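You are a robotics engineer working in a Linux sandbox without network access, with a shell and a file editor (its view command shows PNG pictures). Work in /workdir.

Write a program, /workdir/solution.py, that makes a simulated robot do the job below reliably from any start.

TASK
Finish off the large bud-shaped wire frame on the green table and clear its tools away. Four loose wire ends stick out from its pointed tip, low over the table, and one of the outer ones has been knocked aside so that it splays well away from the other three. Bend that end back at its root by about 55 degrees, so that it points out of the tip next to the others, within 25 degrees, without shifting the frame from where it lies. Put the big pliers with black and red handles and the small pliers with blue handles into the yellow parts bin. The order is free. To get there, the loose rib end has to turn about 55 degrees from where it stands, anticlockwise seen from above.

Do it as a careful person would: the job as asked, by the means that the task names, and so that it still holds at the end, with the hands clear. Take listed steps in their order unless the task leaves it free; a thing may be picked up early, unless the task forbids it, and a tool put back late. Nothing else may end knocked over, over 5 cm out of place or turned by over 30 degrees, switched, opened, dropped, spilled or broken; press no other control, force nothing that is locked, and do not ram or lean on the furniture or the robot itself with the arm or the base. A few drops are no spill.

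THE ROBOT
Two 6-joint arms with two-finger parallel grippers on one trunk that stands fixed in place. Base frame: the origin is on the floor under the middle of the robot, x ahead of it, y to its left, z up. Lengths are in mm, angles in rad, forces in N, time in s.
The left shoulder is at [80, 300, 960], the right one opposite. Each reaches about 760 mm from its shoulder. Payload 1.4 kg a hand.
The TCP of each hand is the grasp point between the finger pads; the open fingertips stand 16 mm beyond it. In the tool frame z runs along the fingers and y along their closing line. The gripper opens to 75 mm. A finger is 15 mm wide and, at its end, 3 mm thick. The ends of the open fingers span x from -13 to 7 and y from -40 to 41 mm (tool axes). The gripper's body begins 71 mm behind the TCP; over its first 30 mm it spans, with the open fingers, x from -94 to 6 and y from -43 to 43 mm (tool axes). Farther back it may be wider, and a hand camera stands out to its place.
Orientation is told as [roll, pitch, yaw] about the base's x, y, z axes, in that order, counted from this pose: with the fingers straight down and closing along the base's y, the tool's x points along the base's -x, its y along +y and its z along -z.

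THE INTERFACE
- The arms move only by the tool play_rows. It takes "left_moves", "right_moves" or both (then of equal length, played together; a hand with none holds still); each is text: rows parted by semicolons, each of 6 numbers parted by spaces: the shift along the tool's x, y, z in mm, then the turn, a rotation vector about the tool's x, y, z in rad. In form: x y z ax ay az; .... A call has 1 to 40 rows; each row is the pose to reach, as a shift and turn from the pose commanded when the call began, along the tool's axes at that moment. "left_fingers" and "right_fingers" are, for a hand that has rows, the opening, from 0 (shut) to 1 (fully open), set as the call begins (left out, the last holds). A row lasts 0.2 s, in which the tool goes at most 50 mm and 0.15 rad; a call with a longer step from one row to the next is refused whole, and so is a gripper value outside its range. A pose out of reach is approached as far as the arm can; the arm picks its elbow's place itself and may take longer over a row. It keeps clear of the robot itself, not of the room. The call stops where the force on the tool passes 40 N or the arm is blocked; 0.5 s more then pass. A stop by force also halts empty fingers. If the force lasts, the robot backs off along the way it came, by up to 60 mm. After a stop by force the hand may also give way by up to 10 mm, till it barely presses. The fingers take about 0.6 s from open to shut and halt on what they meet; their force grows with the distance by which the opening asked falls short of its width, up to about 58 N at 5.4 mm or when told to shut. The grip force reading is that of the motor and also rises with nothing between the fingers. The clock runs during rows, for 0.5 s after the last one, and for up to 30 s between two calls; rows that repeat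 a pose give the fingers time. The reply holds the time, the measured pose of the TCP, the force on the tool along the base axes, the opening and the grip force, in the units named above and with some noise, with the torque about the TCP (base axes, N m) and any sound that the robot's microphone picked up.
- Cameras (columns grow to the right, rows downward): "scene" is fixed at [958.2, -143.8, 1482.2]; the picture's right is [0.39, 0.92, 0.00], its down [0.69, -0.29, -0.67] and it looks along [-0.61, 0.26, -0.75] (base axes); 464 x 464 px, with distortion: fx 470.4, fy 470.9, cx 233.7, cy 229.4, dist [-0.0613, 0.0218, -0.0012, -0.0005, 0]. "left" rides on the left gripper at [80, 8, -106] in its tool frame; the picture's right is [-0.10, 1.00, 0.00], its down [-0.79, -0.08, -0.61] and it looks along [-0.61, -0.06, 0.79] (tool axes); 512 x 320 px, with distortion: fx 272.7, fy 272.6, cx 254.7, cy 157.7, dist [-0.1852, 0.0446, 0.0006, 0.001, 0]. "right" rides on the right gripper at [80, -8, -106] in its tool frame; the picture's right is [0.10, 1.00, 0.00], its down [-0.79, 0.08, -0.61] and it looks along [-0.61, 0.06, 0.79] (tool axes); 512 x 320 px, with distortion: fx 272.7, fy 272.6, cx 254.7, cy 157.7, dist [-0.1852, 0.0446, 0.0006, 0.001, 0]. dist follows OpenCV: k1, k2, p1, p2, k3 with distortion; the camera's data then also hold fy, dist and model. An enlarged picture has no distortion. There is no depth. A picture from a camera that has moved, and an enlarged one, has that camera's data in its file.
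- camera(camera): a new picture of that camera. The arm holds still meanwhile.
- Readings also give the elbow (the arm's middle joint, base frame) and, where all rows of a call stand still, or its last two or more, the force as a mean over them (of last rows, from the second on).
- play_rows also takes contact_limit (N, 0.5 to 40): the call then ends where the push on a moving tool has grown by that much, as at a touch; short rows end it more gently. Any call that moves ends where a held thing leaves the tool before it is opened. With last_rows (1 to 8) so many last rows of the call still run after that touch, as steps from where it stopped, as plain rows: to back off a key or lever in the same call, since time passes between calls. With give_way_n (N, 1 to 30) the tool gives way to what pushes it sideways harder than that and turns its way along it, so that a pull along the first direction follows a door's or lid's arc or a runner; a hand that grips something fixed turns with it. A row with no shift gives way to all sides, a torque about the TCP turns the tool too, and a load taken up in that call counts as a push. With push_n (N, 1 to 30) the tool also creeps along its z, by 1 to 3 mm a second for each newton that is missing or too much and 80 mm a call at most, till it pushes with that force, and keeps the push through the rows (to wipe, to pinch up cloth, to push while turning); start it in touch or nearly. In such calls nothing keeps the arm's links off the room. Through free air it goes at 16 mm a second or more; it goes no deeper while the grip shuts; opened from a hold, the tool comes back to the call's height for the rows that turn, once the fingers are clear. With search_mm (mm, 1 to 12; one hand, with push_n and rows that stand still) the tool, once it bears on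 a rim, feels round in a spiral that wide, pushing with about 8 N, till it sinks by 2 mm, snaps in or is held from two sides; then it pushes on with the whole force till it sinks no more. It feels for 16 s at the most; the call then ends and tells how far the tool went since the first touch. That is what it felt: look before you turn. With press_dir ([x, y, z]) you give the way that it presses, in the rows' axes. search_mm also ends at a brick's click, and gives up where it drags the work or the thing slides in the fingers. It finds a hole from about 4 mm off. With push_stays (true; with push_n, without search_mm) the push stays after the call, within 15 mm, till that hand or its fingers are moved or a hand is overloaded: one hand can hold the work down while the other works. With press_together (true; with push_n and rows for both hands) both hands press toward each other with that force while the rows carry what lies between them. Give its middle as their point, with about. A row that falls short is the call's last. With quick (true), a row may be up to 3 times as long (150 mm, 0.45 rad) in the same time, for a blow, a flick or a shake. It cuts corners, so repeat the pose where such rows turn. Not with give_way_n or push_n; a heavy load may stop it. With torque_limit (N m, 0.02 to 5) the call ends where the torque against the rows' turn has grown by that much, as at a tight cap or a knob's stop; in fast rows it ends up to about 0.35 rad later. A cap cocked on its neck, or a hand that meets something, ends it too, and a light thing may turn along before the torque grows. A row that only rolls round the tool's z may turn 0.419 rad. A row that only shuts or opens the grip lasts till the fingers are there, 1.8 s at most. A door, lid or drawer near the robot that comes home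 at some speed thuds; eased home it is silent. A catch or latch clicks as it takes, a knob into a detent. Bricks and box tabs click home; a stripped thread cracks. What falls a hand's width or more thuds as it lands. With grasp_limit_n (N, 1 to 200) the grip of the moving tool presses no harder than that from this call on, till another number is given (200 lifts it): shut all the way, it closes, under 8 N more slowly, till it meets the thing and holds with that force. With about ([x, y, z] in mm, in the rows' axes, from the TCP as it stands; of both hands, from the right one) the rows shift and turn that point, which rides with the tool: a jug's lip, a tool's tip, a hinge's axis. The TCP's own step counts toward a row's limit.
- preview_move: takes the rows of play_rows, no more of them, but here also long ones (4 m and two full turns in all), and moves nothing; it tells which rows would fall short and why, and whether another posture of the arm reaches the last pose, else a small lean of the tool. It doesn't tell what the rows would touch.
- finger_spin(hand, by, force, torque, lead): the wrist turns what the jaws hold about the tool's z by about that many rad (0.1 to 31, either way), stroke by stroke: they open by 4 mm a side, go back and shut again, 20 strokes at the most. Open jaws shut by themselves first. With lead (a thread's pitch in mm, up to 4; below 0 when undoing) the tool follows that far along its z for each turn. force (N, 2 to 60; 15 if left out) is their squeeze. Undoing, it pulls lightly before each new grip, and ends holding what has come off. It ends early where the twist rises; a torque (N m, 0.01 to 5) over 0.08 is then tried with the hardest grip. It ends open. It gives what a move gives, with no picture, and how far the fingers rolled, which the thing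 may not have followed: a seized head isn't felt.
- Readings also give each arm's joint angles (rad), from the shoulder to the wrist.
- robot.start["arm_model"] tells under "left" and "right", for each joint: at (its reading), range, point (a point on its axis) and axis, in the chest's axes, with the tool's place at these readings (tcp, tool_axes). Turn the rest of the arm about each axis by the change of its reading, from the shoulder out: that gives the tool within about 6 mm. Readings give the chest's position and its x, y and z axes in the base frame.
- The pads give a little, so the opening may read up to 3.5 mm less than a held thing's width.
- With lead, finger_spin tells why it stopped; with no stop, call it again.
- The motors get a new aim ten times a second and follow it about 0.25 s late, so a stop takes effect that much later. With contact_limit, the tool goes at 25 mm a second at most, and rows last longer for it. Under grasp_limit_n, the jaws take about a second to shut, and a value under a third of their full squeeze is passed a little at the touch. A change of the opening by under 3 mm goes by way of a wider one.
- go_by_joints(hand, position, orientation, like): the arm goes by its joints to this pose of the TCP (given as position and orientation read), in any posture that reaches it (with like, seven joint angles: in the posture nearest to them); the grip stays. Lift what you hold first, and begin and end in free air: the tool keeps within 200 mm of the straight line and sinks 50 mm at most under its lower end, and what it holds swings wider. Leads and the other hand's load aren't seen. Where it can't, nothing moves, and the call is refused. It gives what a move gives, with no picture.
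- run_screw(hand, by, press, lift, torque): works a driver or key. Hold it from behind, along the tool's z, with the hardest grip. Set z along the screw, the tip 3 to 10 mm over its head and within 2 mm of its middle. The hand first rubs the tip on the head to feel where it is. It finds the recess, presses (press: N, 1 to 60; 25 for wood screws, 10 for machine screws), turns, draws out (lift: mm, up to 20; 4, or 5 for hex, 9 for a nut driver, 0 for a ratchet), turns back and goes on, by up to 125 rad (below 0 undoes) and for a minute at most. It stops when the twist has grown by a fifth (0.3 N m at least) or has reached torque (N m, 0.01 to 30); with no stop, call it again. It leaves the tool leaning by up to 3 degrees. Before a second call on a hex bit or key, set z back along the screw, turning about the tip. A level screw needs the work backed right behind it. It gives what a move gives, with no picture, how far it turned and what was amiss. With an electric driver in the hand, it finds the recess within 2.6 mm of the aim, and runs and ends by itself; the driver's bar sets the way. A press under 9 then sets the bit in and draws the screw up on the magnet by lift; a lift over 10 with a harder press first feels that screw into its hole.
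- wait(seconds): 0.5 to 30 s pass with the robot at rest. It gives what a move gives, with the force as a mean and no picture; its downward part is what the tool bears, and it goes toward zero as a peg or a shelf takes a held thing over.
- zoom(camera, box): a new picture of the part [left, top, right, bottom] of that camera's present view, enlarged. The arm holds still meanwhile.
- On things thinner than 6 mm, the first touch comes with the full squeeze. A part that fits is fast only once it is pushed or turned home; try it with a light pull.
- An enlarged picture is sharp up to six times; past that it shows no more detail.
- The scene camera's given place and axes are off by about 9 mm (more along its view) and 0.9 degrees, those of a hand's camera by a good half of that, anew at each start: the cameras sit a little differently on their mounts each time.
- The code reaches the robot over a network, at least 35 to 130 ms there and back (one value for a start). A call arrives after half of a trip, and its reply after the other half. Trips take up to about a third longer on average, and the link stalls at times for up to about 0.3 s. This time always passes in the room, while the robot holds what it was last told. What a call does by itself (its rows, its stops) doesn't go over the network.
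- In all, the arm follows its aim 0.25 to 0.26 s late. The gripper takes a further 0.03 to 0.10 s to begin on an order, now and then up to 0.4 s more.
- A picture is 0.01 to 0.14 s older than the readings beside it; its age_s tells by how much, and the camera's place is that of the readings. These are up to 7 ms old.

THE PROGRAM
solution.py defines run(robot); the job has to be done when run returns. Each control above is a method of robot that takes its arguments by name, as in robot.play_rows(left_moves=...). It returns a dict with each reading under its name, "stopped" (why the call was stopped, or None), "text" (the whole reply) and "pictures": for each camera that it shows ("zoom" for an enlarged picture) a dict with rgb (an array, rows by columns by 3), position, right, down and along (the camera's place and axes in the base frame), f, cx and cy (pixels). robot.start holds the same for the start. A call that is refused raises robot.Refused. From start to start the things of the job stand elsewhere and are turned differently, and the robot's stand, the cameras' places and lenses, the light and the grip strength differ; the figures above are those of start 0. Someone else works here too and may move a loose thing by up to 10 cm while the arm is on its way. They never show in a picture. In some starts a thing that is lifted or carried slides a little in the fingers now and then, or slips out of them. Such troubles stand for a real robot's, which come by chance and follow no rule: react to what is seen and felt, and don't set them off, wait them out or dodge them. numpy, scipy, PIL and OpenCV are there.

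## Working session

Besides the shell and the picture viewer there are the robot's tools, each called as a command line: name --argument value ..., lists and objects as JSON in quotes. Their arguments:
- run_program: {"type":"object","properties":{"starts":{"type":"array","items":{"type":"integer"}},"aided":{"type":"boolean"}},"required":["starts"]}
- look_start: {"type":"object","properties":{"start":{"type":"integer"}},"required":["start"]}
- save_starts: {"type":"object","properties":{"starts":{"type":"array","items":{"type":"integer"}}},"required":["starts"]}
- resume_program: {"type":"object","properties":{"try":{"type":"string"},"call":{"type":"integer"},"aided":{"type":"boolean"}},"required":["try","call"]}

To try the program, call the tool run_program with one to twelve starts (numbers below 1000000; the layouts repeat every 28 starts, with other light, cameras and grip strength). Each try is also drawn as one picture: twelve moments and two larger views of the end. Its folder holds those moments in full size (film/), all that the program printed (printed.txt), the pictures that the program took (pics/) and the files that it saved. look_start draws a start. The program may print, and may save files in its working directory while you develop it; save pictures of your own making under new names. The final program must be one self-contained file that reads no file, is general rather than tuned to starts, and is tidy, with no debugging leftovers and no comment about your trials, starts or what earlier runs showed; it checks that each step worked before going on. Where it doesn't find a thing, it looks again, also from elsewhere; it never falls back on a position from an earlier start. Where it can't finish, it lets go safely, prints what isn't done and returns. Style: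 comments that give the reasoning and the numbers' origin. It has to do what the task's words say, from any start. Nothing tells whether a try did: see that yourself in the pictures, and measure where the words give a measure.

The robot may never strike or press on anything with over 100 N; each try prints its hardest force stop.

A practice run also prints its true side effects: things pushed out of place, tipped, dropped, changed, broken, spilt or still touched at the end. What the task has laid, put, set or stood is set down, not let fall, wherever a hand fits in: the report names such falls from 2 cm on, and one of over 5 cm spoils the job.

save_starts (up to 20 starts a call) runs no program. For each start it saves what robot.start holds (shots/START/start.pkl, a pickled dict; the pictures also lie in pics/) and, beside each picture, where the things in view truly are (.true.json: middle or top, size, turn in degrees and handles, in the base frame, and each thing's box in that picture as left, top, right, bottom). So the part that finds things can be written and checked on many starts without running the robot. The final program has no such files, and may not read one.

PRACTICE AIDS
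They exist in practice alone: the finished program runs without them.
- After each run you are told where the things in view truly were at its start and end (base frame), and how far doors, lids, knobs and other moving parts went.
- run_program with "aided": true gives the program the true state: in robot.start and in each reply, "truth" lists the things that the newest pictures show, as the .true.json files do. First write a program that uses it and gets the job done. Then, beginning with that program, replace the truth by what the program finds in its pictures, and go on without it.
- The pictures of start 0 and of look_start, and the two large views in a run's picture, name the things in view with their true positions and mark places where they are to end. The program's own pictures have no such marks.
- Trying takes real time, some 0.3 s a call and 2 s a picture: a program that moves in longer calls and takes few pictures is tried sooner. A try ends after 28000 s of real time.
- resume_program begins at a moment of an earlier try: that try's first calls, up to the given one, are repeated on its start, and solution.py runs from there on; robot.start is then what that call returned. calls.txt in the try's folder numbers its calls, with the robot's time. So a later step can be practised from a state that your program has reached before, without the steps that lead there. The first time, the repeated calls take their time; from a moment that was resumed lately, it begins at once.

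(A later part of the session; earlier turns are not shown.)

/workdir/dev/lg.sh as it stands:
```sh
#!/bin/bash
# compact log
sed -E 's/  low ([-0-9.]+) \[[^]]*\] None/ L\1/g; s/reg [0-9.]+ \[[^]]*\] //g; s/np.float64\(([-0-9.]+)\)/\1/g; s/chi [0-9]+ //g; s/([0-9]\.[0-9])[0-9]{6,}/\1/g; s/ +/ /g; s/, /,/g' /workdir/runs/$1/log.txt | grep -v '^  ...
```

run_program --starts '[27,9,12]' --aided true

```text
start 27: the program ran to its end; ended at 408 s after 200 calls; force stops 0; side effects: none; picture: runs/030_start27/film.png
truly, at the start (base frame, mm): combination pliers middle [355.0, 196.0, 728.0], turned -112.0 degrees; scrap tray top [352.0, -90.0, 724.0], turned -180.0 degrees; small blue pliers middle [373.0, 463.0, 727.0], turned -3.0 degrees; parts bin middle [352.0, -90.0, 782.0], turned -180.0 degrees; raised wire end middle middle [528.0, 192.0, 977.0], turned to 0.0 degrees (shut 0.0, open 178.0); raised wire end tip middle [547.0, 207.0, 987.0], turned to -0.0 degrees (shut 0.0, open 178.0); pliers handle middle [384.0, 199.0, 728.0], turned to 1.0 degrees (shut 0.0, open 32.0); loose rib end tip middle [639.0, -110.0, 752.0], turned to -0.0 degrees (shut 0.0, open 178.0); loose rib end tip middle [674.0, -117.0, 777.0], turned to -0.0 degrees (shut 0.0, open 178.0); loose rib end middle middle [641.0, -73.0, 756.0], turned to -0.0 degrees (shut 0.0, open 178.0); loose rib end middle middle [666.0, -75.0, 771.0], turned to -0.0 degrees (shut 0.0, open 178.0); loose rib end middle middle [686.0, -60.0, 761.0], turned to 0.0 degrees (shut 0.0, open 178.0); red lamp cord middle [98.0, -499.0, 1093.0]; pliers handle middle [365.0, 489.0, 726.0], turned to 6.0 degrees (shut 0.0, open 32.0); large wire frame middle [638.0, 134.0, 870.0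], turned -180.0 degrees; thick wooden mandrel middle [442.0, 530.0, 780.0], turned -180.0 degrees
truly, at the end (base frame, mm): combination pliers middle [365.0, -97.0, 732.0], turned -89.0 degrees; scrap tray top [352.0, -90.0, 724.0], turned 180.0 degrees; small blue pliers middle [383.0, -103.0, 739.0], turned -93.0 degrees; thick wooden mandrel middle [442.0, 530.0, 780.0], turned -180.0 degrees; raised wire end middle [512.0, 174.0, 966.0], turned to -0.0 degrees (shut 0.0, open 178.0); raised wire end middle middle [527.0, 184.0, 977.0], turned to 0.0 degrees (shut 0.0, open 178.0); raised wire end tip middle [545.0, 199.0, 987.0], turned to -0.0 degrees (shut 0.0, open 178.0); red lamp cord middle [98.0, -499.0, 1093.0]; parts bin middle [352.0, -90.0, 782.0], turned 180.0 degrees; pliers handle middle [405.0, -94.0, 738.0], turned to 1.9 degrees (shut 0.0, open 32.0); pliers handle middle [390.0, -82.0, 732.0], turned to 0.5 degrees (shut 0.0, open 32.0); small started wire frame middle [572.0, 650.0, 770.0], turned 180.0 degrees; large wire frame middle [641.0, 131.0, 870.0], turned -177.0 degrees
truly, parts that move: raised wire end middle turns from 0 (shut) to 178 (open) degrees: 0 at the start, 0 to 0 on the way, 0 at the end; raised wire end tip turns from 0 (shut) to 178 (open) degrees: -0 at the start, -0 to -0 on the way, -0 at the end; pliers handle turns from 0 (shut) to 32 (open) degrees: 1 at the start, 0.9 to 1 on the way, 0.9 at the end; loose rib end tip turns from 0 (shut) to 178 (open) degrees: -0 at the start, -0 to -0 on the way, -0 at the end; loose rib end tip turns from 0 (shut) to 178 (open) degrees: -0 at the start, -0 to -0 on the way, -0 at the end; loose rib end middle turns from 0 (shut) to 178 (open) degrees: -0 at the start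, -0 to -0 on the way, -0 at the end; loose rib end middle turns from 0 (shut) to 178 (open) degrees: -0 at the start, -0 to -0 on the way, -0 at the end; loose rib end middle turns from 0 (shut) to 178 (open) degrees: 0 at the start, 0 to 0 on the way, 0 at the end
Trouble: the left hand was stopped: stopped in row 7 (left hand): the held thing left the tool; the commanded pose is now the measured one.

start 9: the program ran to its end; ended at 339 s after 157 calls; force stops 0; side effects: none; picture: runs/030_start9/film.png
truly, at the start (base frame, mm): combination pliers middle [369.0, 302.0, 728.0], turned -83.0 degrees; scrap tray top [415.0, -88.0, 724.0], turned 119.0 degrees; small blue pliers middle [481.0, 553.0, 727.0], turned -24.0 degrees; pliers handle middle [393.0, 319.0, 728.0], turned to 1.0 degrees (shut 0.0, open 32.0); parts bin middle [415.0, -88.0, 782.0], turned 119.0 degrees; large wire frame middle [656.0, 246.0, 870.0], turned -180.0 degrees; pliers handle middle [482.0, 580.0, 726.0], turned to 6.0 degrees (shut 0.0, open 32.0); thick wooden mandrel middle [460.0, 641.0, 780.0], turned -180.0 degrees; red lamp cord middle [98.0, -499.0, 1093.0]
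truly, at the end (base frame, mm): combination pliers middle [419.0, -103.0, 732.0], turned -149.0 degrees; scrap tray top [415.0, -88.0, 724.0], turned 119.0 degrees; small blue pliers middle [401.0, -95.0, 740.0], turned -144.0 degrees; raised wire end middle middle [546.0, 305.0, 977.0], turned to 0.0 degrees (shut 0.0, open 178.0); raised wire end tip middle [565.0, 320.0, 987.0], turned to -0.0 degrees (shut 0.0, open 178.0); red lamp cord middle [98.0, -499.0, 1093.0]; thick wooden mandrel middle [460.0, 641.0, 780.0], turned -180.0 degrees; large wire frame middle [657.0, 246.0, 870.0], turned 180.0 degrees; upright wire end tip middle [503.0, 740.0, 876.0], turned to -0.0 degrees (shut 0.0, open 178.0); parts bin middle [415.0, -88.0, 782.0], turned 119.0 degrees; pliers handle middle [423.0, -106.0, 741.0], turned to 1.7 degrees (shut 0.0, open 32.0); pliers handle middle [444.0, -117.0, 732.0], turned to 0.1 degrees (shut 0.0, open 32.0); upright wire end middle middle [505.0, 741.0, 849.0], turned to -0.0 degrees (shut 0.0, open 178.0)
truly, parts that move: pliers handle turns from 0 (shut) to 32 (open) degrees: 1 at the start, 1 to 1 on the way, 1 at the end; pliers handle turns from 0 (shut) to 32 (open) degrees: 6 at the start, 6 to 6 on the way, 6 at the end; raised wire end turns from 0 (shut) to 178 (open) degrees: -0 at the start, -0 to -0 on the way, -0 at the end; raised wire end middle turns from 0 (shut) to 178 (open) degrees: 0 at the start, 0 to 0 on the way, 0 at the end; raised wire end tip turns from 0 (shut) to 178 (open) degrees: -0 at the start, -0 to -0 on the way, -0 at the end; loose rib end middle turns from 0 (shut) to 178 (open) degrees: -0 at the start, -0 to -0 on the way, -0 at the end; loose rib end tip turns from 0 (shut) to 178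 (open) degrees: -0 at the start, -0 to -0 on the way, -0 at the end; loose rib end tip turns from 0 (shut) to 178 (open) degrees: -0 at the start, -0 to -0 on the way, -0 at the end

start 12: the program ran to its end; ended at 371 s after 183 calls; force stops 0; side effects: none; picture: runs/030_start12/film.png
truly, at the start (base frame, mm): combination pliers middle [353.0, 158.0, 728.0], turned -78.0 degrees; scrap tray top [364.0, -142.0, 724.0], turned -3.0 degrees; small blue pliers middle [480.0, 360.0, 727.0], turned -155.0 degrees; parts bin middle [364.0, -142.0, 782.0], turned -3.0 degrees; pliers handle middle [375.0, 177.0, 728.0], turned to 1.0 degrees (shut 0.0, open 32.0); red lamp cord middle [98.0, -549.0, 1093.0]
truly, at the end (base frame, mm): combination pliers middle [387.0, -138.0, 732.0], turned -86.0 degrees; scrap tray top [364.0, -142.0, 724.0], turned -3.0 degrees; small blue pliers middle [382.0, -151.0, 746.0], turned -91.0 degrees; thick wooden mandrel middle [488.0, 480.0, 780.0], turned -180.0 degrees; straight wire end middle middle [577.0, 246.0, 860.0], turned to -0.0 degrees (shut 0.0, open 178.0); red lamp cord middle [98.0, -549.0, 1093.0]; upright wire end tip middle [639.0, 513.0, 879.0], turned to -0.0 degrees (shut 0.0, open 178.0); upright wire end middle middle [638.0, 515.0, 851.0], turned to -0.0 degrees (shut 0.0, open 178.0); parts bin middle [364.0, -142.0, 782.0], turned -3.0 degrees; pliers handle middle [401.0, -140.0, 744.0], turned to -0.0 degrees (shut 0.0, open 32.0); pliers handle middle [412.0, -123.0, 732.0], turned to 1.2 degrees (shut 0.0, open 32.0); small started wire frame middle [618.0, 600.0, 770.0], turned 180.0 degrees; upright wire end middle middle [703.0, 620.0, 852.0], turned to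 0.0 degrees (shut 0.0, open 178.0)
truly, parts that move: pliers handle turns from 0 (shut) to 32 (open) degrees: 1 at the start, 1 to 6 on the way, 6 at the end; loose rib end tip turns from 0 (shut) to 178 (open) degrees: -0 at the start, -0 to -0 on the way, -0 at the end; raised wire end middle turns from 0 (shut) to 178 (open) degrees: 0 at the start, 0 to 0 on the way, 0 at the end; loose rib end middle turns from 0 (shut) to 178 (open) degrees: -0 at the start, -0 to -0 on the way, -0 at the end; raised wire end tip turns from 0 (shut) to 178 (open) degrees: -0 at the start, -0 to -0 on the way, -0 at the end; loose rib end middle turns from 0 (shut) to 178 (open) degrees: -0 at the start, -0 to -0 on the way, -0 at the end; loose rib end tip turns from 0 (shut) to 178 (open) degrees: -0 at the start, -0 to -0 on the way, -0 at the end; loose rib end middle turns from 0 (shut) to 178 (open) degrees: -0 at the start, -0 to -0 on the way, -0 at the end
```

```bash
cd /workdir; ./dev/lg.sh 030_start27 220 | sed -E "s/'part': \([^)]*\)//; s/mandrel [0-9.]+ \[[^]]*\]/M/g" | head -42; grep -ao "WAY [0-9]*\|REST [^]]*]" runs/030*/log.txt
```

```text
scene share 0.46
bin 0.071 0.106 True [371. -92. 726.] 179 M M 
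survey [658. 127.] [([371.0,-92.0],179),([475.0,514.0],14),([389.0,186.0],-115),([398.0,476.0],-7)]
fingers [-3.1 -0.7 -5.2] 0.7
fingers [-7.7 1.4 0.9] 0.79
bin 0.044 0.119 True [368. -89. 724.] 178 
see [1.9] spread 0.03 [389. 188. 729.] -114 M 
plans [0,2,99,109,1245,101,1229,209] left -1.0 [0.01,0.0,-1.0] bring_to_bin False
see [1.44] spread 0.00 [376. 183. 731.] -115 
see [1.27] spread 0.06 [378. 183. 727.] -114 L7.4 L8.6 L5.8 L3.2 L0.8
pick gone 25.8 {'': (0.0,636,-22,756),'comb': (366,191,728,-112,0),'smal': (373,472,727,-3,0),}
width 16.3 53.0
Trouble: the left hand was stopped: stopped in row 7 (left hand): the held thing left the tool; the commanded pose is now the measured one.
scene share 0.45
bin 0.036 0.087 True [372. -92. 727.] 179 M 
survey [662. 126.] [([372.0,-92.0],179),([474.0,523.0],-28),([382.0,187.0],-116),([403.0,464.0],-9)]
bin 0.048 0.130 True [367. -90. 724.] 178 
see [1.85] spread 0.01 [381. 191. 730.] -115 M 
plans [0,2,90,100,1260,102,1241,197] left -1.0 [0.01,0.0,-1.0] bring_to_bin False
see [1.7] spread 0.00 [369. 188. 732.] -115 
see [1.25] spread 0.03 [369. 185. 730.] -115 L6.1 L6.0 L7.1 L7.4 L3.1 L0.6
pick gone 30.3 {'comb': (359,192,728,-113,0),'smal': (373,472,727,-3,0),}
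width 15.7 53.0
in hand [1.04,1.01,0.72,0.37] spread 0.07 [-1.8 -2.4 -1.1 0.4 -1.9 -0.5] 15.6 {'comb': (355,192,775,-114,0),'smal': (373,472,727,-3,0),}
placing 0.0 [-26. 4. 14.] lean 2
in hand [1.01,0.97,0.71,0.37] spread 0.05 [-0.5 0.3 -0.9 -1.8 -1.7 2.7] 15.6 {'comb': (381,-58,881,-89,6),'smal': (373,472,727,-3,0),}
bin 0.037 [360. -99. 717.] hover [ -2.7 1.3 -0.5 -6.1 -11.1 -11.2] believed [-29.3 -33. 166.6]
 d [-1 2 -3] d [0 0 1] d [0 1 1] d [-1 0 2] d [-1 0 0] d [0 0 0] d [ 0 -1 4] L10.8 L10.4 L4.0 L2.8
above the floor [-0.4 -1.7 4.4] {'comb': (377,-97,732,-90,0),'smal': (373,472,727,-3,0),}
see [1.54,1.83] spread 0.05 [ 387. -120. 725.] -91 
see [1.89] spread 0.11 [406. 468. 728.] -8 M 
plans [1,1114,95,1052,1061,1061,1061,1061] left -1.0 [0.04,0.0,-1.0] bring_to_bin False
see [1.81] spread 0.10 [401. 471. 728.] -8 M 
see [1.7] spread 0.12 [399. 471. 728.] -8 M L8.5 L8.6 L7.9 L2.3
pick gone 27.2 {'comb': (377,-97,732,-90,0),'smal': (373,472,727,-3,0),}
width 12.4 53.0
in hand [1.29,1.26,1.14,0.65] spread 0.12 [-0.3 -3.3 -1.6 -1.5 -1.9 -2. ] 12.4 {'comb': (377,-97,732,-90,0),'smal': (372,474,774,-5,0),}
in hand [1.31,1.28,1.07,0.73] spread 0.02 [-0.6 -2.6 -1.1 -2.2 -1.1 -2.2] 12.4 {'comb': (377,-97,732,-90,0),'smal': (424,487,857,-8,45)}
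placing 0.0 [-24. 4. 12.] lean 5
WAY 70 
in hand [1.38,1.38,1.21,0.86] spread 0.03 [-8.2 2.7 -0.5 -2.4 -1.1 -4.1] 12.1 {'comb': (377,-97,732,-90,0),'smal': (374,-72,862,-91,11),}
bin 0.023 [364. -99. 725.] hover [-5.4 -7.6 -0.2 1.6 1.8 9.3] believed [-20.9 -19.4 137.6]
runs/030_start27/log.txt:WAY 70
runs/030_start9/log.txt:WAY 30
runs/030_start9/log.txt:WAY 200
```

```bash
cd /workdir; wc -l dev/src/*.py; cat dev/build.sh; cat dev/x10.py 2>/dev/null || ls dev; ls runs | tail -20
```

```text
   158 dev/src/a_base.py
    63 dev/src/b_model.py
   121 dev/src/c_frame.py
   138 dev/src/d_arm.py
    99 dev/src/e_room.py
   244 dev/src/f_move.py
   221 dev/src/g_see.py
   250 dev/src/g_things.py
   242 dev/src/h_bend.py
   191 dev/src/i_plan.py
   301 dev/src/j_stow.py
    94 dev/src/k_run.py
  2122 total
#!/bin/bash
cd /workdir/dev; cat src/*.py $1 > ../solution.py; python3 -m py_compile ../solution.py && wc -l ../solution.py
STEPS=slice(0,2)
021_start13
022_start4
022_start6
023_start0
024_start1
024_start22
024_start5
025_start22
026_start1
026_start22
026_start5
027_start1
028_start1
029_start2
029_start25
029_start27
029_start9
030_start12
030_start27
030_start9
```

```bash
cd /workdir; cat dev/src/a_base.py dev/src/b_model.py dev/src/c_frame.py
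```

```text
from itertools import product

import cv2
import numpy as np
from scipy import ndimage
from scipy.linalg import block_diag
from scipy.spatial import ConvexHull, cKDTree
from scipy.spatial.transform import Rotation

TABLE = 720.0  # height of the table's top; lengths are in mm, in the base frame
X, Y, Z = np.eye(3)
DICE = np.random.default_rng(0)


class Trouble(Exception):
    """A step that could not be done."""


# ---------------------------------------------------------------- geometry

def rot(vector):
    matrices = Rotation.from_rotvec(np.reshape(vector, (-1, 3))).as_matrix()
    return matrices.reshape(*np.shape(vector), 3)


def rotvec(matrix):
    return Rotation.from_matrix(matrix.reshape(-1, 3, 3)).as_rotvec().reshape(matrix.shape[:-1])


def turn(axis, angle):
    return rot(np.multiply.outer(angle, axis))


def unit(v):
    return v / np.linalg.norm(v, axis=-1, keepdims=True)


def dot(a, b):
    return (a * b).sum(-1)


def pose(place, axes=np.eye(3)):
    """4 x 4 poses from places and axes; either may be an array of many."""
    place, axes = np.asarray(place, float), np.asarray(axes, float)
    T = np.zeros(np.broadcast_shapes(place.shape[:-1], axes.shape[:-2]) + (4, 4))
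    T[..., :3, :3], T[..., :3, 3], T[..., 3, 3] = axes, place, 1
    return T


def lying(x, y, yaw, z=TABLE):
    return pose(np.stack(np.broadcast_arrays(x, y, z), -1), turn(Z, yaw))


def heading(T):
    return np.arctan2(T[..., 1, 0], T[..., 0, 0])


def carry(T, points):
    """Points given in the axes of T, in the base frame."""
    return points @ np.swapaxes(T[..., :3, :3], -1, -2) + T[..., None, :3, 3]


def nudged(T, twist):
    """T turned about its own origin by twist[:3] and shifted by twist[3:] (base axes)."""
    return pose(T[..., :3, 3] + twist[..., 3:], rot(twist[..., :3]) @ T[..., :3, :3])


def twist_between(A, B):
    """The twist that nudges A onto B."""
    spin = rotvec(B[..., :3, :3] @ np.swapaxes(A[..., :3, :3], -1, -2))
    return np.concatenate([spin, B[..., :3, 3] - A[..., :3, 3]], -1)


def apart(A, B):
    return np.linalg.norm((A - B)[..., :3, 3], axis=-1)


def along_line(corners, step):
    """Evenly spaced points on a polyline."""
    corners = np.asarray(corners, float)
    length = np.r_[0, np.cumsum(np.linalg.norm(np.diff(corners, axis=0), axis=1))]
    at = np.linspace(0, length[-1], int(np.ceil(length[-1] / step)) + 1)
    return np.stack([np.interp(at, length, column) for column in corners.T], 1)


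def grid(*axes):
    return np.stack(np.meshgrid(*axes, indexing="ij"), -1).reshape(-1, len(axes))


def search(cost, low, high, count=3000, rounds=6):
    """The cheapest row between low and high, and its cost: random trials, then ever smaller
    changes to the best ones. cost takes many rows at once."""
    low, high = np.array([low, high], float)
    trials = DICE.uniform(low, high, (count, len(low)))
    for k in range(rounds + 1):
        costs = cost(trials)
        order = np.argsort(costs)[:20]
        kept = trials[order]
        changes = DICE.normal(0, 0.08 * 0.7 ** k, (15, *kept.shape)) * (high - low)
        trials = np.clip(np.vstack([kept, *(kept + changes)]), low, high)
    return kept[0], costs[order[0]]


# ---------------------------------------------------------------- pictures

class View:
    """A picture as a pinhole camera; pose has the axes right, down and along."""

    def __init__(self, picture):
        self.rgb, self.f = picture["rgb"], picture["f"]
        self.centre = np.array([picture["cx"], picture["cy"]])
        axes = np.array([picture[k] for k in ("right", "down", "along")], float).T
        self.pose = pose(picture["position"], rot(rotvec(axes)))
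        self.valid = np.ones(self.rgb.shape[:2], bool)
        if "dist" in picture:
            self.straighten(picture)

    def straighten(self, picture):
        """Take the lens' distortion out. Half as many pixels again keep thin wires sharp,
        and a canvas a fifth wider keeps the edges, which move outwards."""
        def matrix(fx, fy):
            return np.array([[fx, 0, self.centre[0]], [0, fy, self.centre[1]], [0, 0, 1]])
        lens = matrix(self.f, picture["fy"])
        size = (np.array(self.rgb.shape[1::-1]) * 1.8).astype(int)
        self.f, self.centre = 1.5 * self.f, size / 2
        maps = cv2.initUndistortRectifyMap(lens, np.asarray(picture["dist"], float), None,
                                           matrix(self.f, self.f), size, cv2.CV_32FC1)
        self.valid = cv2.remap(self.valid.astype(np.uint8), *maps, cv2.INTER_NEAREST) > 0
        self.rgb = cv2.remap(self.rgb, *maps, cv2.INTER_CUBIC, borderMode=cv2.BORDER_REPLICATE)

    def project(self, points, camera=None):
        """Pixels and depths of points, for the view's own pose or a trial one."""
        camera = self.pose if camera is None else camera
        local = (points - camera[:3, 3]) @ camera[:3, :3]
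        depth = local[..., 2]
        return local[..., :2] * (self.f / np.maximum(depth, 1))[..., None] + self.centre, depth

    def rays(self, pixels):
        """Directions through pixels, in the camera's axes, with a depth of 1."""
        flat = (np.asarray(pixels, float) - self.centre) / self.f
        return np.concatenate([flat, np.ones(flat.shape[:-1] + (1,))], -1)

    def on_plane(self, pixels, z):
        rays = self.rays(pixels) @ self.pose[:3, :3].T
        return self.pose[:3, 3] + rays * (z - self.pose[2, 3]) / np.minimum(rays[..., 2:], -1e-3)


def sample(image, pixels):
    """Values of an image at pixels, 0 outside it."""
    return ndimage.map_coordinates(image, np.moveaxis(pixels, -1, 0)[::-1], np.float32, order=1)


def disc(size):
    return cv2.getStructuringElement(cv2.MORPH_ELLIPSE, (size, size))


def blur(image, sigma):
    return cv2.GaussianBlur(image.astype(np.float32), (0, 0), sigma)
RIBS = """
-206,6,185 -197,-30,162 -187,-44,150 -178,-60,141 -173,-69,131 -168,-74,124 -163,-78,118
-153,-86,111 -136,-97,102 -119,-104,93 -64,-127,57; -67,-99,31 -81,-89,33 -106,-65,37 -131,-42,43
-153,-18,51 -183,17,65 -191,31,72 -198,62,83 -201,72,90 -205,88,106; -13,-138,26 -57,-117,40
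-105,-86,55 -126,-70,62 -159,-39,74 -167,-29,80 -181,-13,92 -193,3,101 -198,19,109 -206,54,129;
-184,23,68 -172,43,50 -158,62,34 -148,73,25 -131,87,13 -115,95,3; -106,121,6 -121,120,14
-150,121,37 -161,120,48 -169,116,56 -181,105,66 -190,90,74 -200,58,94 -206,40,116; -10,-131,20
-34,-103,19 -64,-72,14 -92,-37,13 -118,-6,17 -126,5,20 -148,43,25 -157,63,30 -161,73,33 -170,98,48
-172,118,60; -156,84,207 -129,84,208 -100,86,212 -62,84,211 -31,84,214 -15,81,212 4,77,212
29,74,216 49,73,215 66,70,213 101,70,209 124,65,206 143,62,202; -174,-105,181 -172,-108,179
-164,-113,170 -147,-121,151 -126,-134,128 -110,-142,114 -96,-144,103 -40,-151,64 -13,-154,42;
53,180,0 53,139,2 52,105,1; -190,119,96 -181,121,101 -161,127,121 -144,132,133 -134,135,139
-122,138,143; -126,143,137 -149,137,118 -162,134,105 -175,130,88; -92,149,140 -80,150,139
-60,150,141 -48,146,143 -19,141,153 1,136,158 22,131,157 44,129,159 58,130,158 82,130,154
96,129,153 102,128,153 130,122,150 169,110,148; -126,116,173 -108,115,176 -82,117,183 -68,116,184
-40,111,183 -14,112,186 -2,112,185 26,110,179 56,112,178 78,111,175 99,109,173 121,108,172
153,101,166; -53,121,176 -60,112,185 -72,95,197 -78,80,214 -83,65,225 -94,40,239; -17,-185,150
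-6,-187,150 28,-190,143 41,-190,142 57,-186,136 68,-180,129 80,-172,123; -108,139,149 -88,138,152
-72,137,159 -56,133,165 -42,129,168 -25,125,170 3,125,169 32,120,169 46,118,170 76,112,174;
-97,107,1 -99,119,5 -103,128,10 -108,140,18 -111,159,27 -111,165,32; -160,-87,125 -155,-98,132
-146,-118,142 -134,-135,151 -125,-145,159; 90,-129,48 115,-116,60 151,-96,71 168,-82,87 177,-74,92
184,-65,100; -148,72,222 -111,68,222 -81,68,227 -44,67,226 -20,66,227 -3,66,225 19,64,223 61,62,224
78,59,222 121,48,222 138,44,217; 45,-154,34 74,-151,51 98,-146,64 146,-128,96 158,-123,106;
-125,-80,70 -107,-124,99 -94,-145,114 -87,-152,118 -78,-159,120 -56,-170,123 -47,-173,126;
-146,99,191 -116,98,197 -101,96,197 -90,95,199 -64,92,208 -49,91,209 -14,85,205 8,88,204 55,89,195
90,92,194 106,90,190 125,85,190 138,80,192 155,70,193; -141,152,62 -137,153,64 -122,159,73
-104,166,88 -92,168,101 -80,166,115; -170,-98,233 -156,-116,213 -140,-136,181 -128,-144,166
-119,-148,157 -98,-149,136 -75,-153,112 -52,-155,90; -192,-17,224 -177,10,226 -167,26,227
-156,47,229; -191,115,103 -182,113,116 -162,115,143 -146,117,162 -139,116,169; -48,149,141
-18,151,139 0,151,139 68,143,137 110,138,134; -118,27,8 -123,27,13 -142,21,26 -151,13,37 -159,4,45
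-161,-7,53 -161,-28,66 -160,-48,82 -161,-52,87; -74,132,2 -62,138,1 -39,146,2 -20,150,2 -2,152,2
80,144,2 103,140,2; -169,-43,248 -171,-25,243 -168,-5,238 -159,14,236 -143,42,236; 88,-142,54
83,-137,45 81,-133,40 81,-129,37 84,-117,28; -30,-185,190 1,-189,203 11,-190,205 28,-191,204
50,-191,197 72,-186,188 91,-177,179 109,-167,164 128,-157,141; -31,-168,94 -47,-158,82 -53,-153,78
-57,-145,75; 75,180,17 78,180,20 90,177,42 100,171,64 107,168,79 114,162,92; -30,168,117
-14,165,121 0,166,121 14,166,120 43,164,113 65,161,117 96,155,116 110,153,117 118,151,118;
-165,136,67 -121,163,43 -112,169,36; -61,-80,17 -63,-87,22 -65,-97,28 -63,-116,44; 54,159,114
56,149,127 70,130,150 71,122,158 70,115,170; -100,-110,273 -98,-124,263 -94,-141,251 -91,-151,240
-87,-162,224 -77,-171,202 -64,-178,180 -52,-181,159 -44,-179,141; 47,-141,23 61,-130,26 72,-121,26;
-32,136,152 -31,129,163 -32,111,183 -33,100,193 -36,77,210 -37,69,219 -41,60,227 -51,46,238;
-36,-183,192 -47,-169,228 -47,-165,239 -47,-157,252 -49,-153,257 -58,-130,277 -59,-121,284;
-14,-170,78 -12,-169,76 -4,-168,58 1,-167,52; 45,-180,101 51,-177,97 68,-164,78 82,-154,68
88,-147,63; -7,-175,104 -13,-180,124 -20,-184,144 -29,-185,170; 160,137,104 161,140,100 156,147,83
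145,156,55 138,163,38; -114,51,234 -104,49,235 -79,45,241 -52,45,243 -33,42,241 -20,42,241
-3,42,243 12,43,243 24,42,240 41,38,237 75,37,238 101,30,234 116,27,234; 29,174,97 64,170,99
115,162,98 134,156,101 144,151,101 154,145,98; 85,-170,136 98,-173,160 104,-172,169 108,-170,179
112,-164,191 115,-149,209 122,-138,225; 97,-103,29 121,-85,35; 38,-162,49 55,-168,76 65,-170,92
74,-169,109; -205,24,133 -206,19,137 -202,-3,158 -199,-23,178 -195,-43,204; 28,174,102 28,167,111
28,162,115 28,156,122 26,145,134 27,133,152 25,124,166 21,113,175 18,101,188 16,92,195; 38,-181,99
40,-184,106 45,-186,125 56,-187,160 60,-188,180 63,-188,192 66,-186,204 69,-182,216 69,-177,227
70,-163,248 67,-150,261 64,-138,270 63,-129,276; 102,70,203 101,56,215 96,35,231 96,25,236
97,20,240; 81,-161,75 101,-159,95 116,-158,115 127,-155,125; 14,84,205 13,81,209 4,59,226 -2,42,237
-7,25,254; -19,-170,91 -29,-175,108 -38,-177,127; -59,-102,292 -61,-70,287 -63,-37,281; 3,-187,210
4,-187,219 4,-184,229 4,-179,239 4,-173,247 -1,-153,273 -5,-126,288; -44,-164,247 -34,-167,246
-8,-179,233 6,-183,227 24,-185,225 42,-185,224 61,-182,224 75,-176,223 105,-160,213 123,-150,202;
118,93,168 126,81,187 128,67,201 127,51,214 121,27,230; -74,43,243 -66,40,243 -32,31,251 -1,21,254
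18,17,256 32,12,260; -21,175,104 13,170,103 43,164,105; 60,79,198 60,66,214 58,53,227 54,39,235
51,19,245 52,9,252; -74,-132,268 -45,-140,274 -8,-146,275; 153,95,170 143,72,189 142,61,198
140,48,212 139,41,218; 118,-58,256 118,-40,255 115,-19,255 111,-6,254 108,3,252; 154,21,221
160,10,220 168,-3,217 179,-23,205 183,-31,203; 159,-61,232 153,-52,234 134,-13,242 126,0,244
118,11,241; 27,-150,273 52,-148,269 65,-144,266 86,-133,263 100,-123,256; 134,-65,246 135,-47,246
133,-33,248 130,-22,250 122,-9,252 110,4,250
"""


def wire_points(lines, step=2.5):
    """Points along wires, and the wires' directions there."""
    points = [along_line(line, step) for line in lines]
    return np.vstack(points), np.vstack([unit(np.gradient(p, axis=0)) for p in points])


NEAT_ENDS = [[(7, -166, 39), (6, -188, 38), (1, -225, 34), (1, -263, 30)],
             [(19, -163, 44), (22, -187, 48), (33, -230, 54), (39, -272, 60)],
             [(34, -162, 40), (42, -178, 42), (54, -211, 41), (68, -241, 39)]]
THICK_HOOP = [(-196, 116, 97), (-208, 66, 142), (-201, 5, 199)]
STUB = [(-201, 5, 199), (-219, 5, 185)]
ROOT = np.array([-6.0, -155.0, 36.0])
TIP = ROOT + [-25, -25, 15]  # the middle of the splayed end's way
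SPLAYED_END = np.array([ROOT, (-21, -158, 43), (-46, -170, 56), (-72, -176, 68)])
HINGE, DROOP = unit(np.array([[0.45, -0.11, 0.89], [-0.3, 0.92, 0.27]]))
RIB_LINES = [[[float(n) for n in corner.split(",")] for corner in line.split()]
             for line in RIBS.split(";")]
WIRE, WIRE_WAY = wire_points(RIB_LINES + NEAT_ENDS)


def end_corners(shapes):
    """The splayed end in the frame's axes. A shape is its turn about the root, its droop at
    the first kink and its curl at the second."""
    shapes = np.asarray(shapes, float)
    corners = np.tile(SPLAYED_END, shapes.shape[:-1] + (1, 1))
    for k, axis in (2, HINGE), (1, DROOP), (0, HINGE):
        spin = np.swapaxes(turn(axis, shapes[..., k]), -1, -2)
        corners[..., k:, :] = SPLAYED_END[k] + (corners[..., k:, :] - SPLAYED_END[k]) @ spin
    return corners


class Wires:
    """The thin grey lines that a view shows against the green cloth."""

    def __init__(self, view, distance):
        self.view = view
        width = max(2.0, 2.0 * view.f / distance)  # the wire is about 2 mm thick
        image = blur(view.rgb, max(0.6, width / 4))
        around = disc(int(2 * width + 2) | 1)
        red, blue = ((image[..., k] + 4) / (image[..., 1] + 4) for k in (0, 2))
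        # A wire is greyer than the cloth beside it. So is a highlight on a crease, but that
        # only adds white light, whereas a wire also takes green light away.
        grey = (red + blue) / 2
        cloth = cv2.morphologyEx(grey, cv2.MORPH_OPEN, around)
        greyer = (grey - cloth) / np.maximum(1 - cloth, 0.15)
        light = (image / 255) ** 2.2
        green = np.maximum(light[..., 1] - (light[..., 0] + light[..., 2]) / 2, 0)
        filled = cv2.morphologyEx(green, cv2.MORPH_CLOSE, around)
        hiding = (filled - green) / (filled + 0.002) * np.clip((0.97 - light[..., 1]) / 0.2, 0, 1)
        self.on_cloth = view.valid & (blur(image[..., 1] - image[..., 0], 3) > 12)
        for share in (red, blue):
            self.on_cloth &= cv2.morphologyEx(share, cv2.MORPH_OPEN, around) < 0.88
        self.strength = np.clip(np.minimum(greyer, hiding), 0, 1) * self.on_cloth
        self.trace(max(1.2, width / 3))

    def trace(self, sigma):
        """For every pixel, the nearest point on a wire's middle line and the normal there."""
        level = np.sqrt(self.strength).astype(np.float32)
        smooth, xx, yy, xy = (ndimage.gaussian_filter(level, sigma, order=order)
                              for order in ((0, 0), (0, 2), (2, 0), (1, 1)))
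        sharpness = (np.hypot((xx - yy) / 2, xy) - (xx + yy) / 2) * sigma ** 2
        angle = np.arctan2(-2 * xy, yy - xx) / 2
        normal = np.dstack([np.cos(angle), np.sin(angle)])
        pixel = np.dstack(np.indices(level.shape, np.float32)[::-1])
        ahead, behind = (cv2.remap(smooth, pixel + s * normal, None, cv2.INTER_LINEAR)
                         for s in (1, -1))
        crest = (sharpness > 0.04) & (smooth >= ahead) & (smooth >= behind)
        offset = np.clip((ahead - behind) / (2 * (2 * smooth - ahead - behind) + 1e-6), -0.5, 0.5)
        self.gap, nearest = ndimage.distance_transform_edt(~crest, return_indices=True)
        self.crest = (pixel + offset[..., None] * normal)[tuple(nearest)]
        self.normal = normal[tuple(nearest)]

    def contrast(self, sigma):
        """Positive on wires, and zero on average, so that a thicket scores nothing."""
        level = np.clip(2.5 * self.strength, 0, 1)
        return blur(level, sigma) - blur(level, 3 * sigma + 2)

    def match(self, points, ways, camera, slack):
        """Pair model points with seen wires. A seen wire and the camera span a plane; returns
        which points lie over the cloth, how well each fits (0 to 1, for a slack in mm), the
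        planes' normals and the points' distances from them."""
        pixels, depth = self.view.project(points, camera)
        rounded = np.round(pixels).astype(int)
        inside = np.clip(rounded, 0, np.array(self.gap.shape[::-1]) - 1)
        at = inside[:, 1], inside[:, 0]
        seen = (inside == rounded).all(1) & self.on_cloth[at] & (depth > 30)
        across = self.normal[at]
        level = dot(across, self.view.rays(self.crest[at])[:, :2])
        normal = unit(np.c_[across, -level]) @ camera[:3, :3].T
        miss = dot(points - camera[:3, 3], normal)
        apart = np.maximum(np.abs(miss), (self.gap[at] - 0.7) * depth / self.view.f)
        fit = seen * np.exp(-(apart / slack) ** 2 / 2 - (dot(normal, ways) / 0.15) ** 2 / 2)
        return seen, fit, normal, miss

    def align(self, points, ways, camera):
        """Move the camera till the model lies on the seen wires (iterated closest points).
        Returns the share that fits, the camera, and the information on the camera's twist."""
        # Ten points along a wire count as one measurement, as their errors go together.
        damping = np.diag([0.05 ** -2] * 3 + [12.0 ** -2] * 3)
        for slack in [4] * 4 + [2.5] * 5 + [1.5] * 4 + [1] * 4:
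            seen, fit, normal, miss = self.match(points, ways, camera, slack)
            lever = np.c_[np.cross(points - camera[:3, 3], normal), normal]
            information = lever.T @ (lever * fit[:, None]) / 10
            camera = nudged(camera, np.linalg.solve(information + damping,
                                                    lever.T @ (fit * miss) / 10))
        return fit.sum() / (seen.sum() + 100), camera, information

    def slide(self, points, camera, reach, contrast):
        """The camera, panned by up to reach (rad) to where the points meet most wire."""
        span = int(reach * self.view.f)
        padded = np.pad(contrast, 2 * span)
        pixels = np.round(self.view.project(points, camera)[0]).astype(int) + span
        total = np.zeros((2 * span + 1, 2 * span + 1), np.float32)
        for u, v in pixels[((pixels >= 0) & (pixels + 2 * span < padded.shape[::-1])).all(1)]:
            total += padded[v:v + 2 * span + 1, u:u + 2 * span + 1]
        shift = np.array(np.unravel_index(total.argmax(), total.shape)[::-1]) - span
        middle = np.median(pixels, 0) - span
        pan = np.cross(*unit(self.view.rays([middle + shift, middle])))
        return nudged(camera, np.r_[camera[:3, :3] @ pan, 0, 0, 0])
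```

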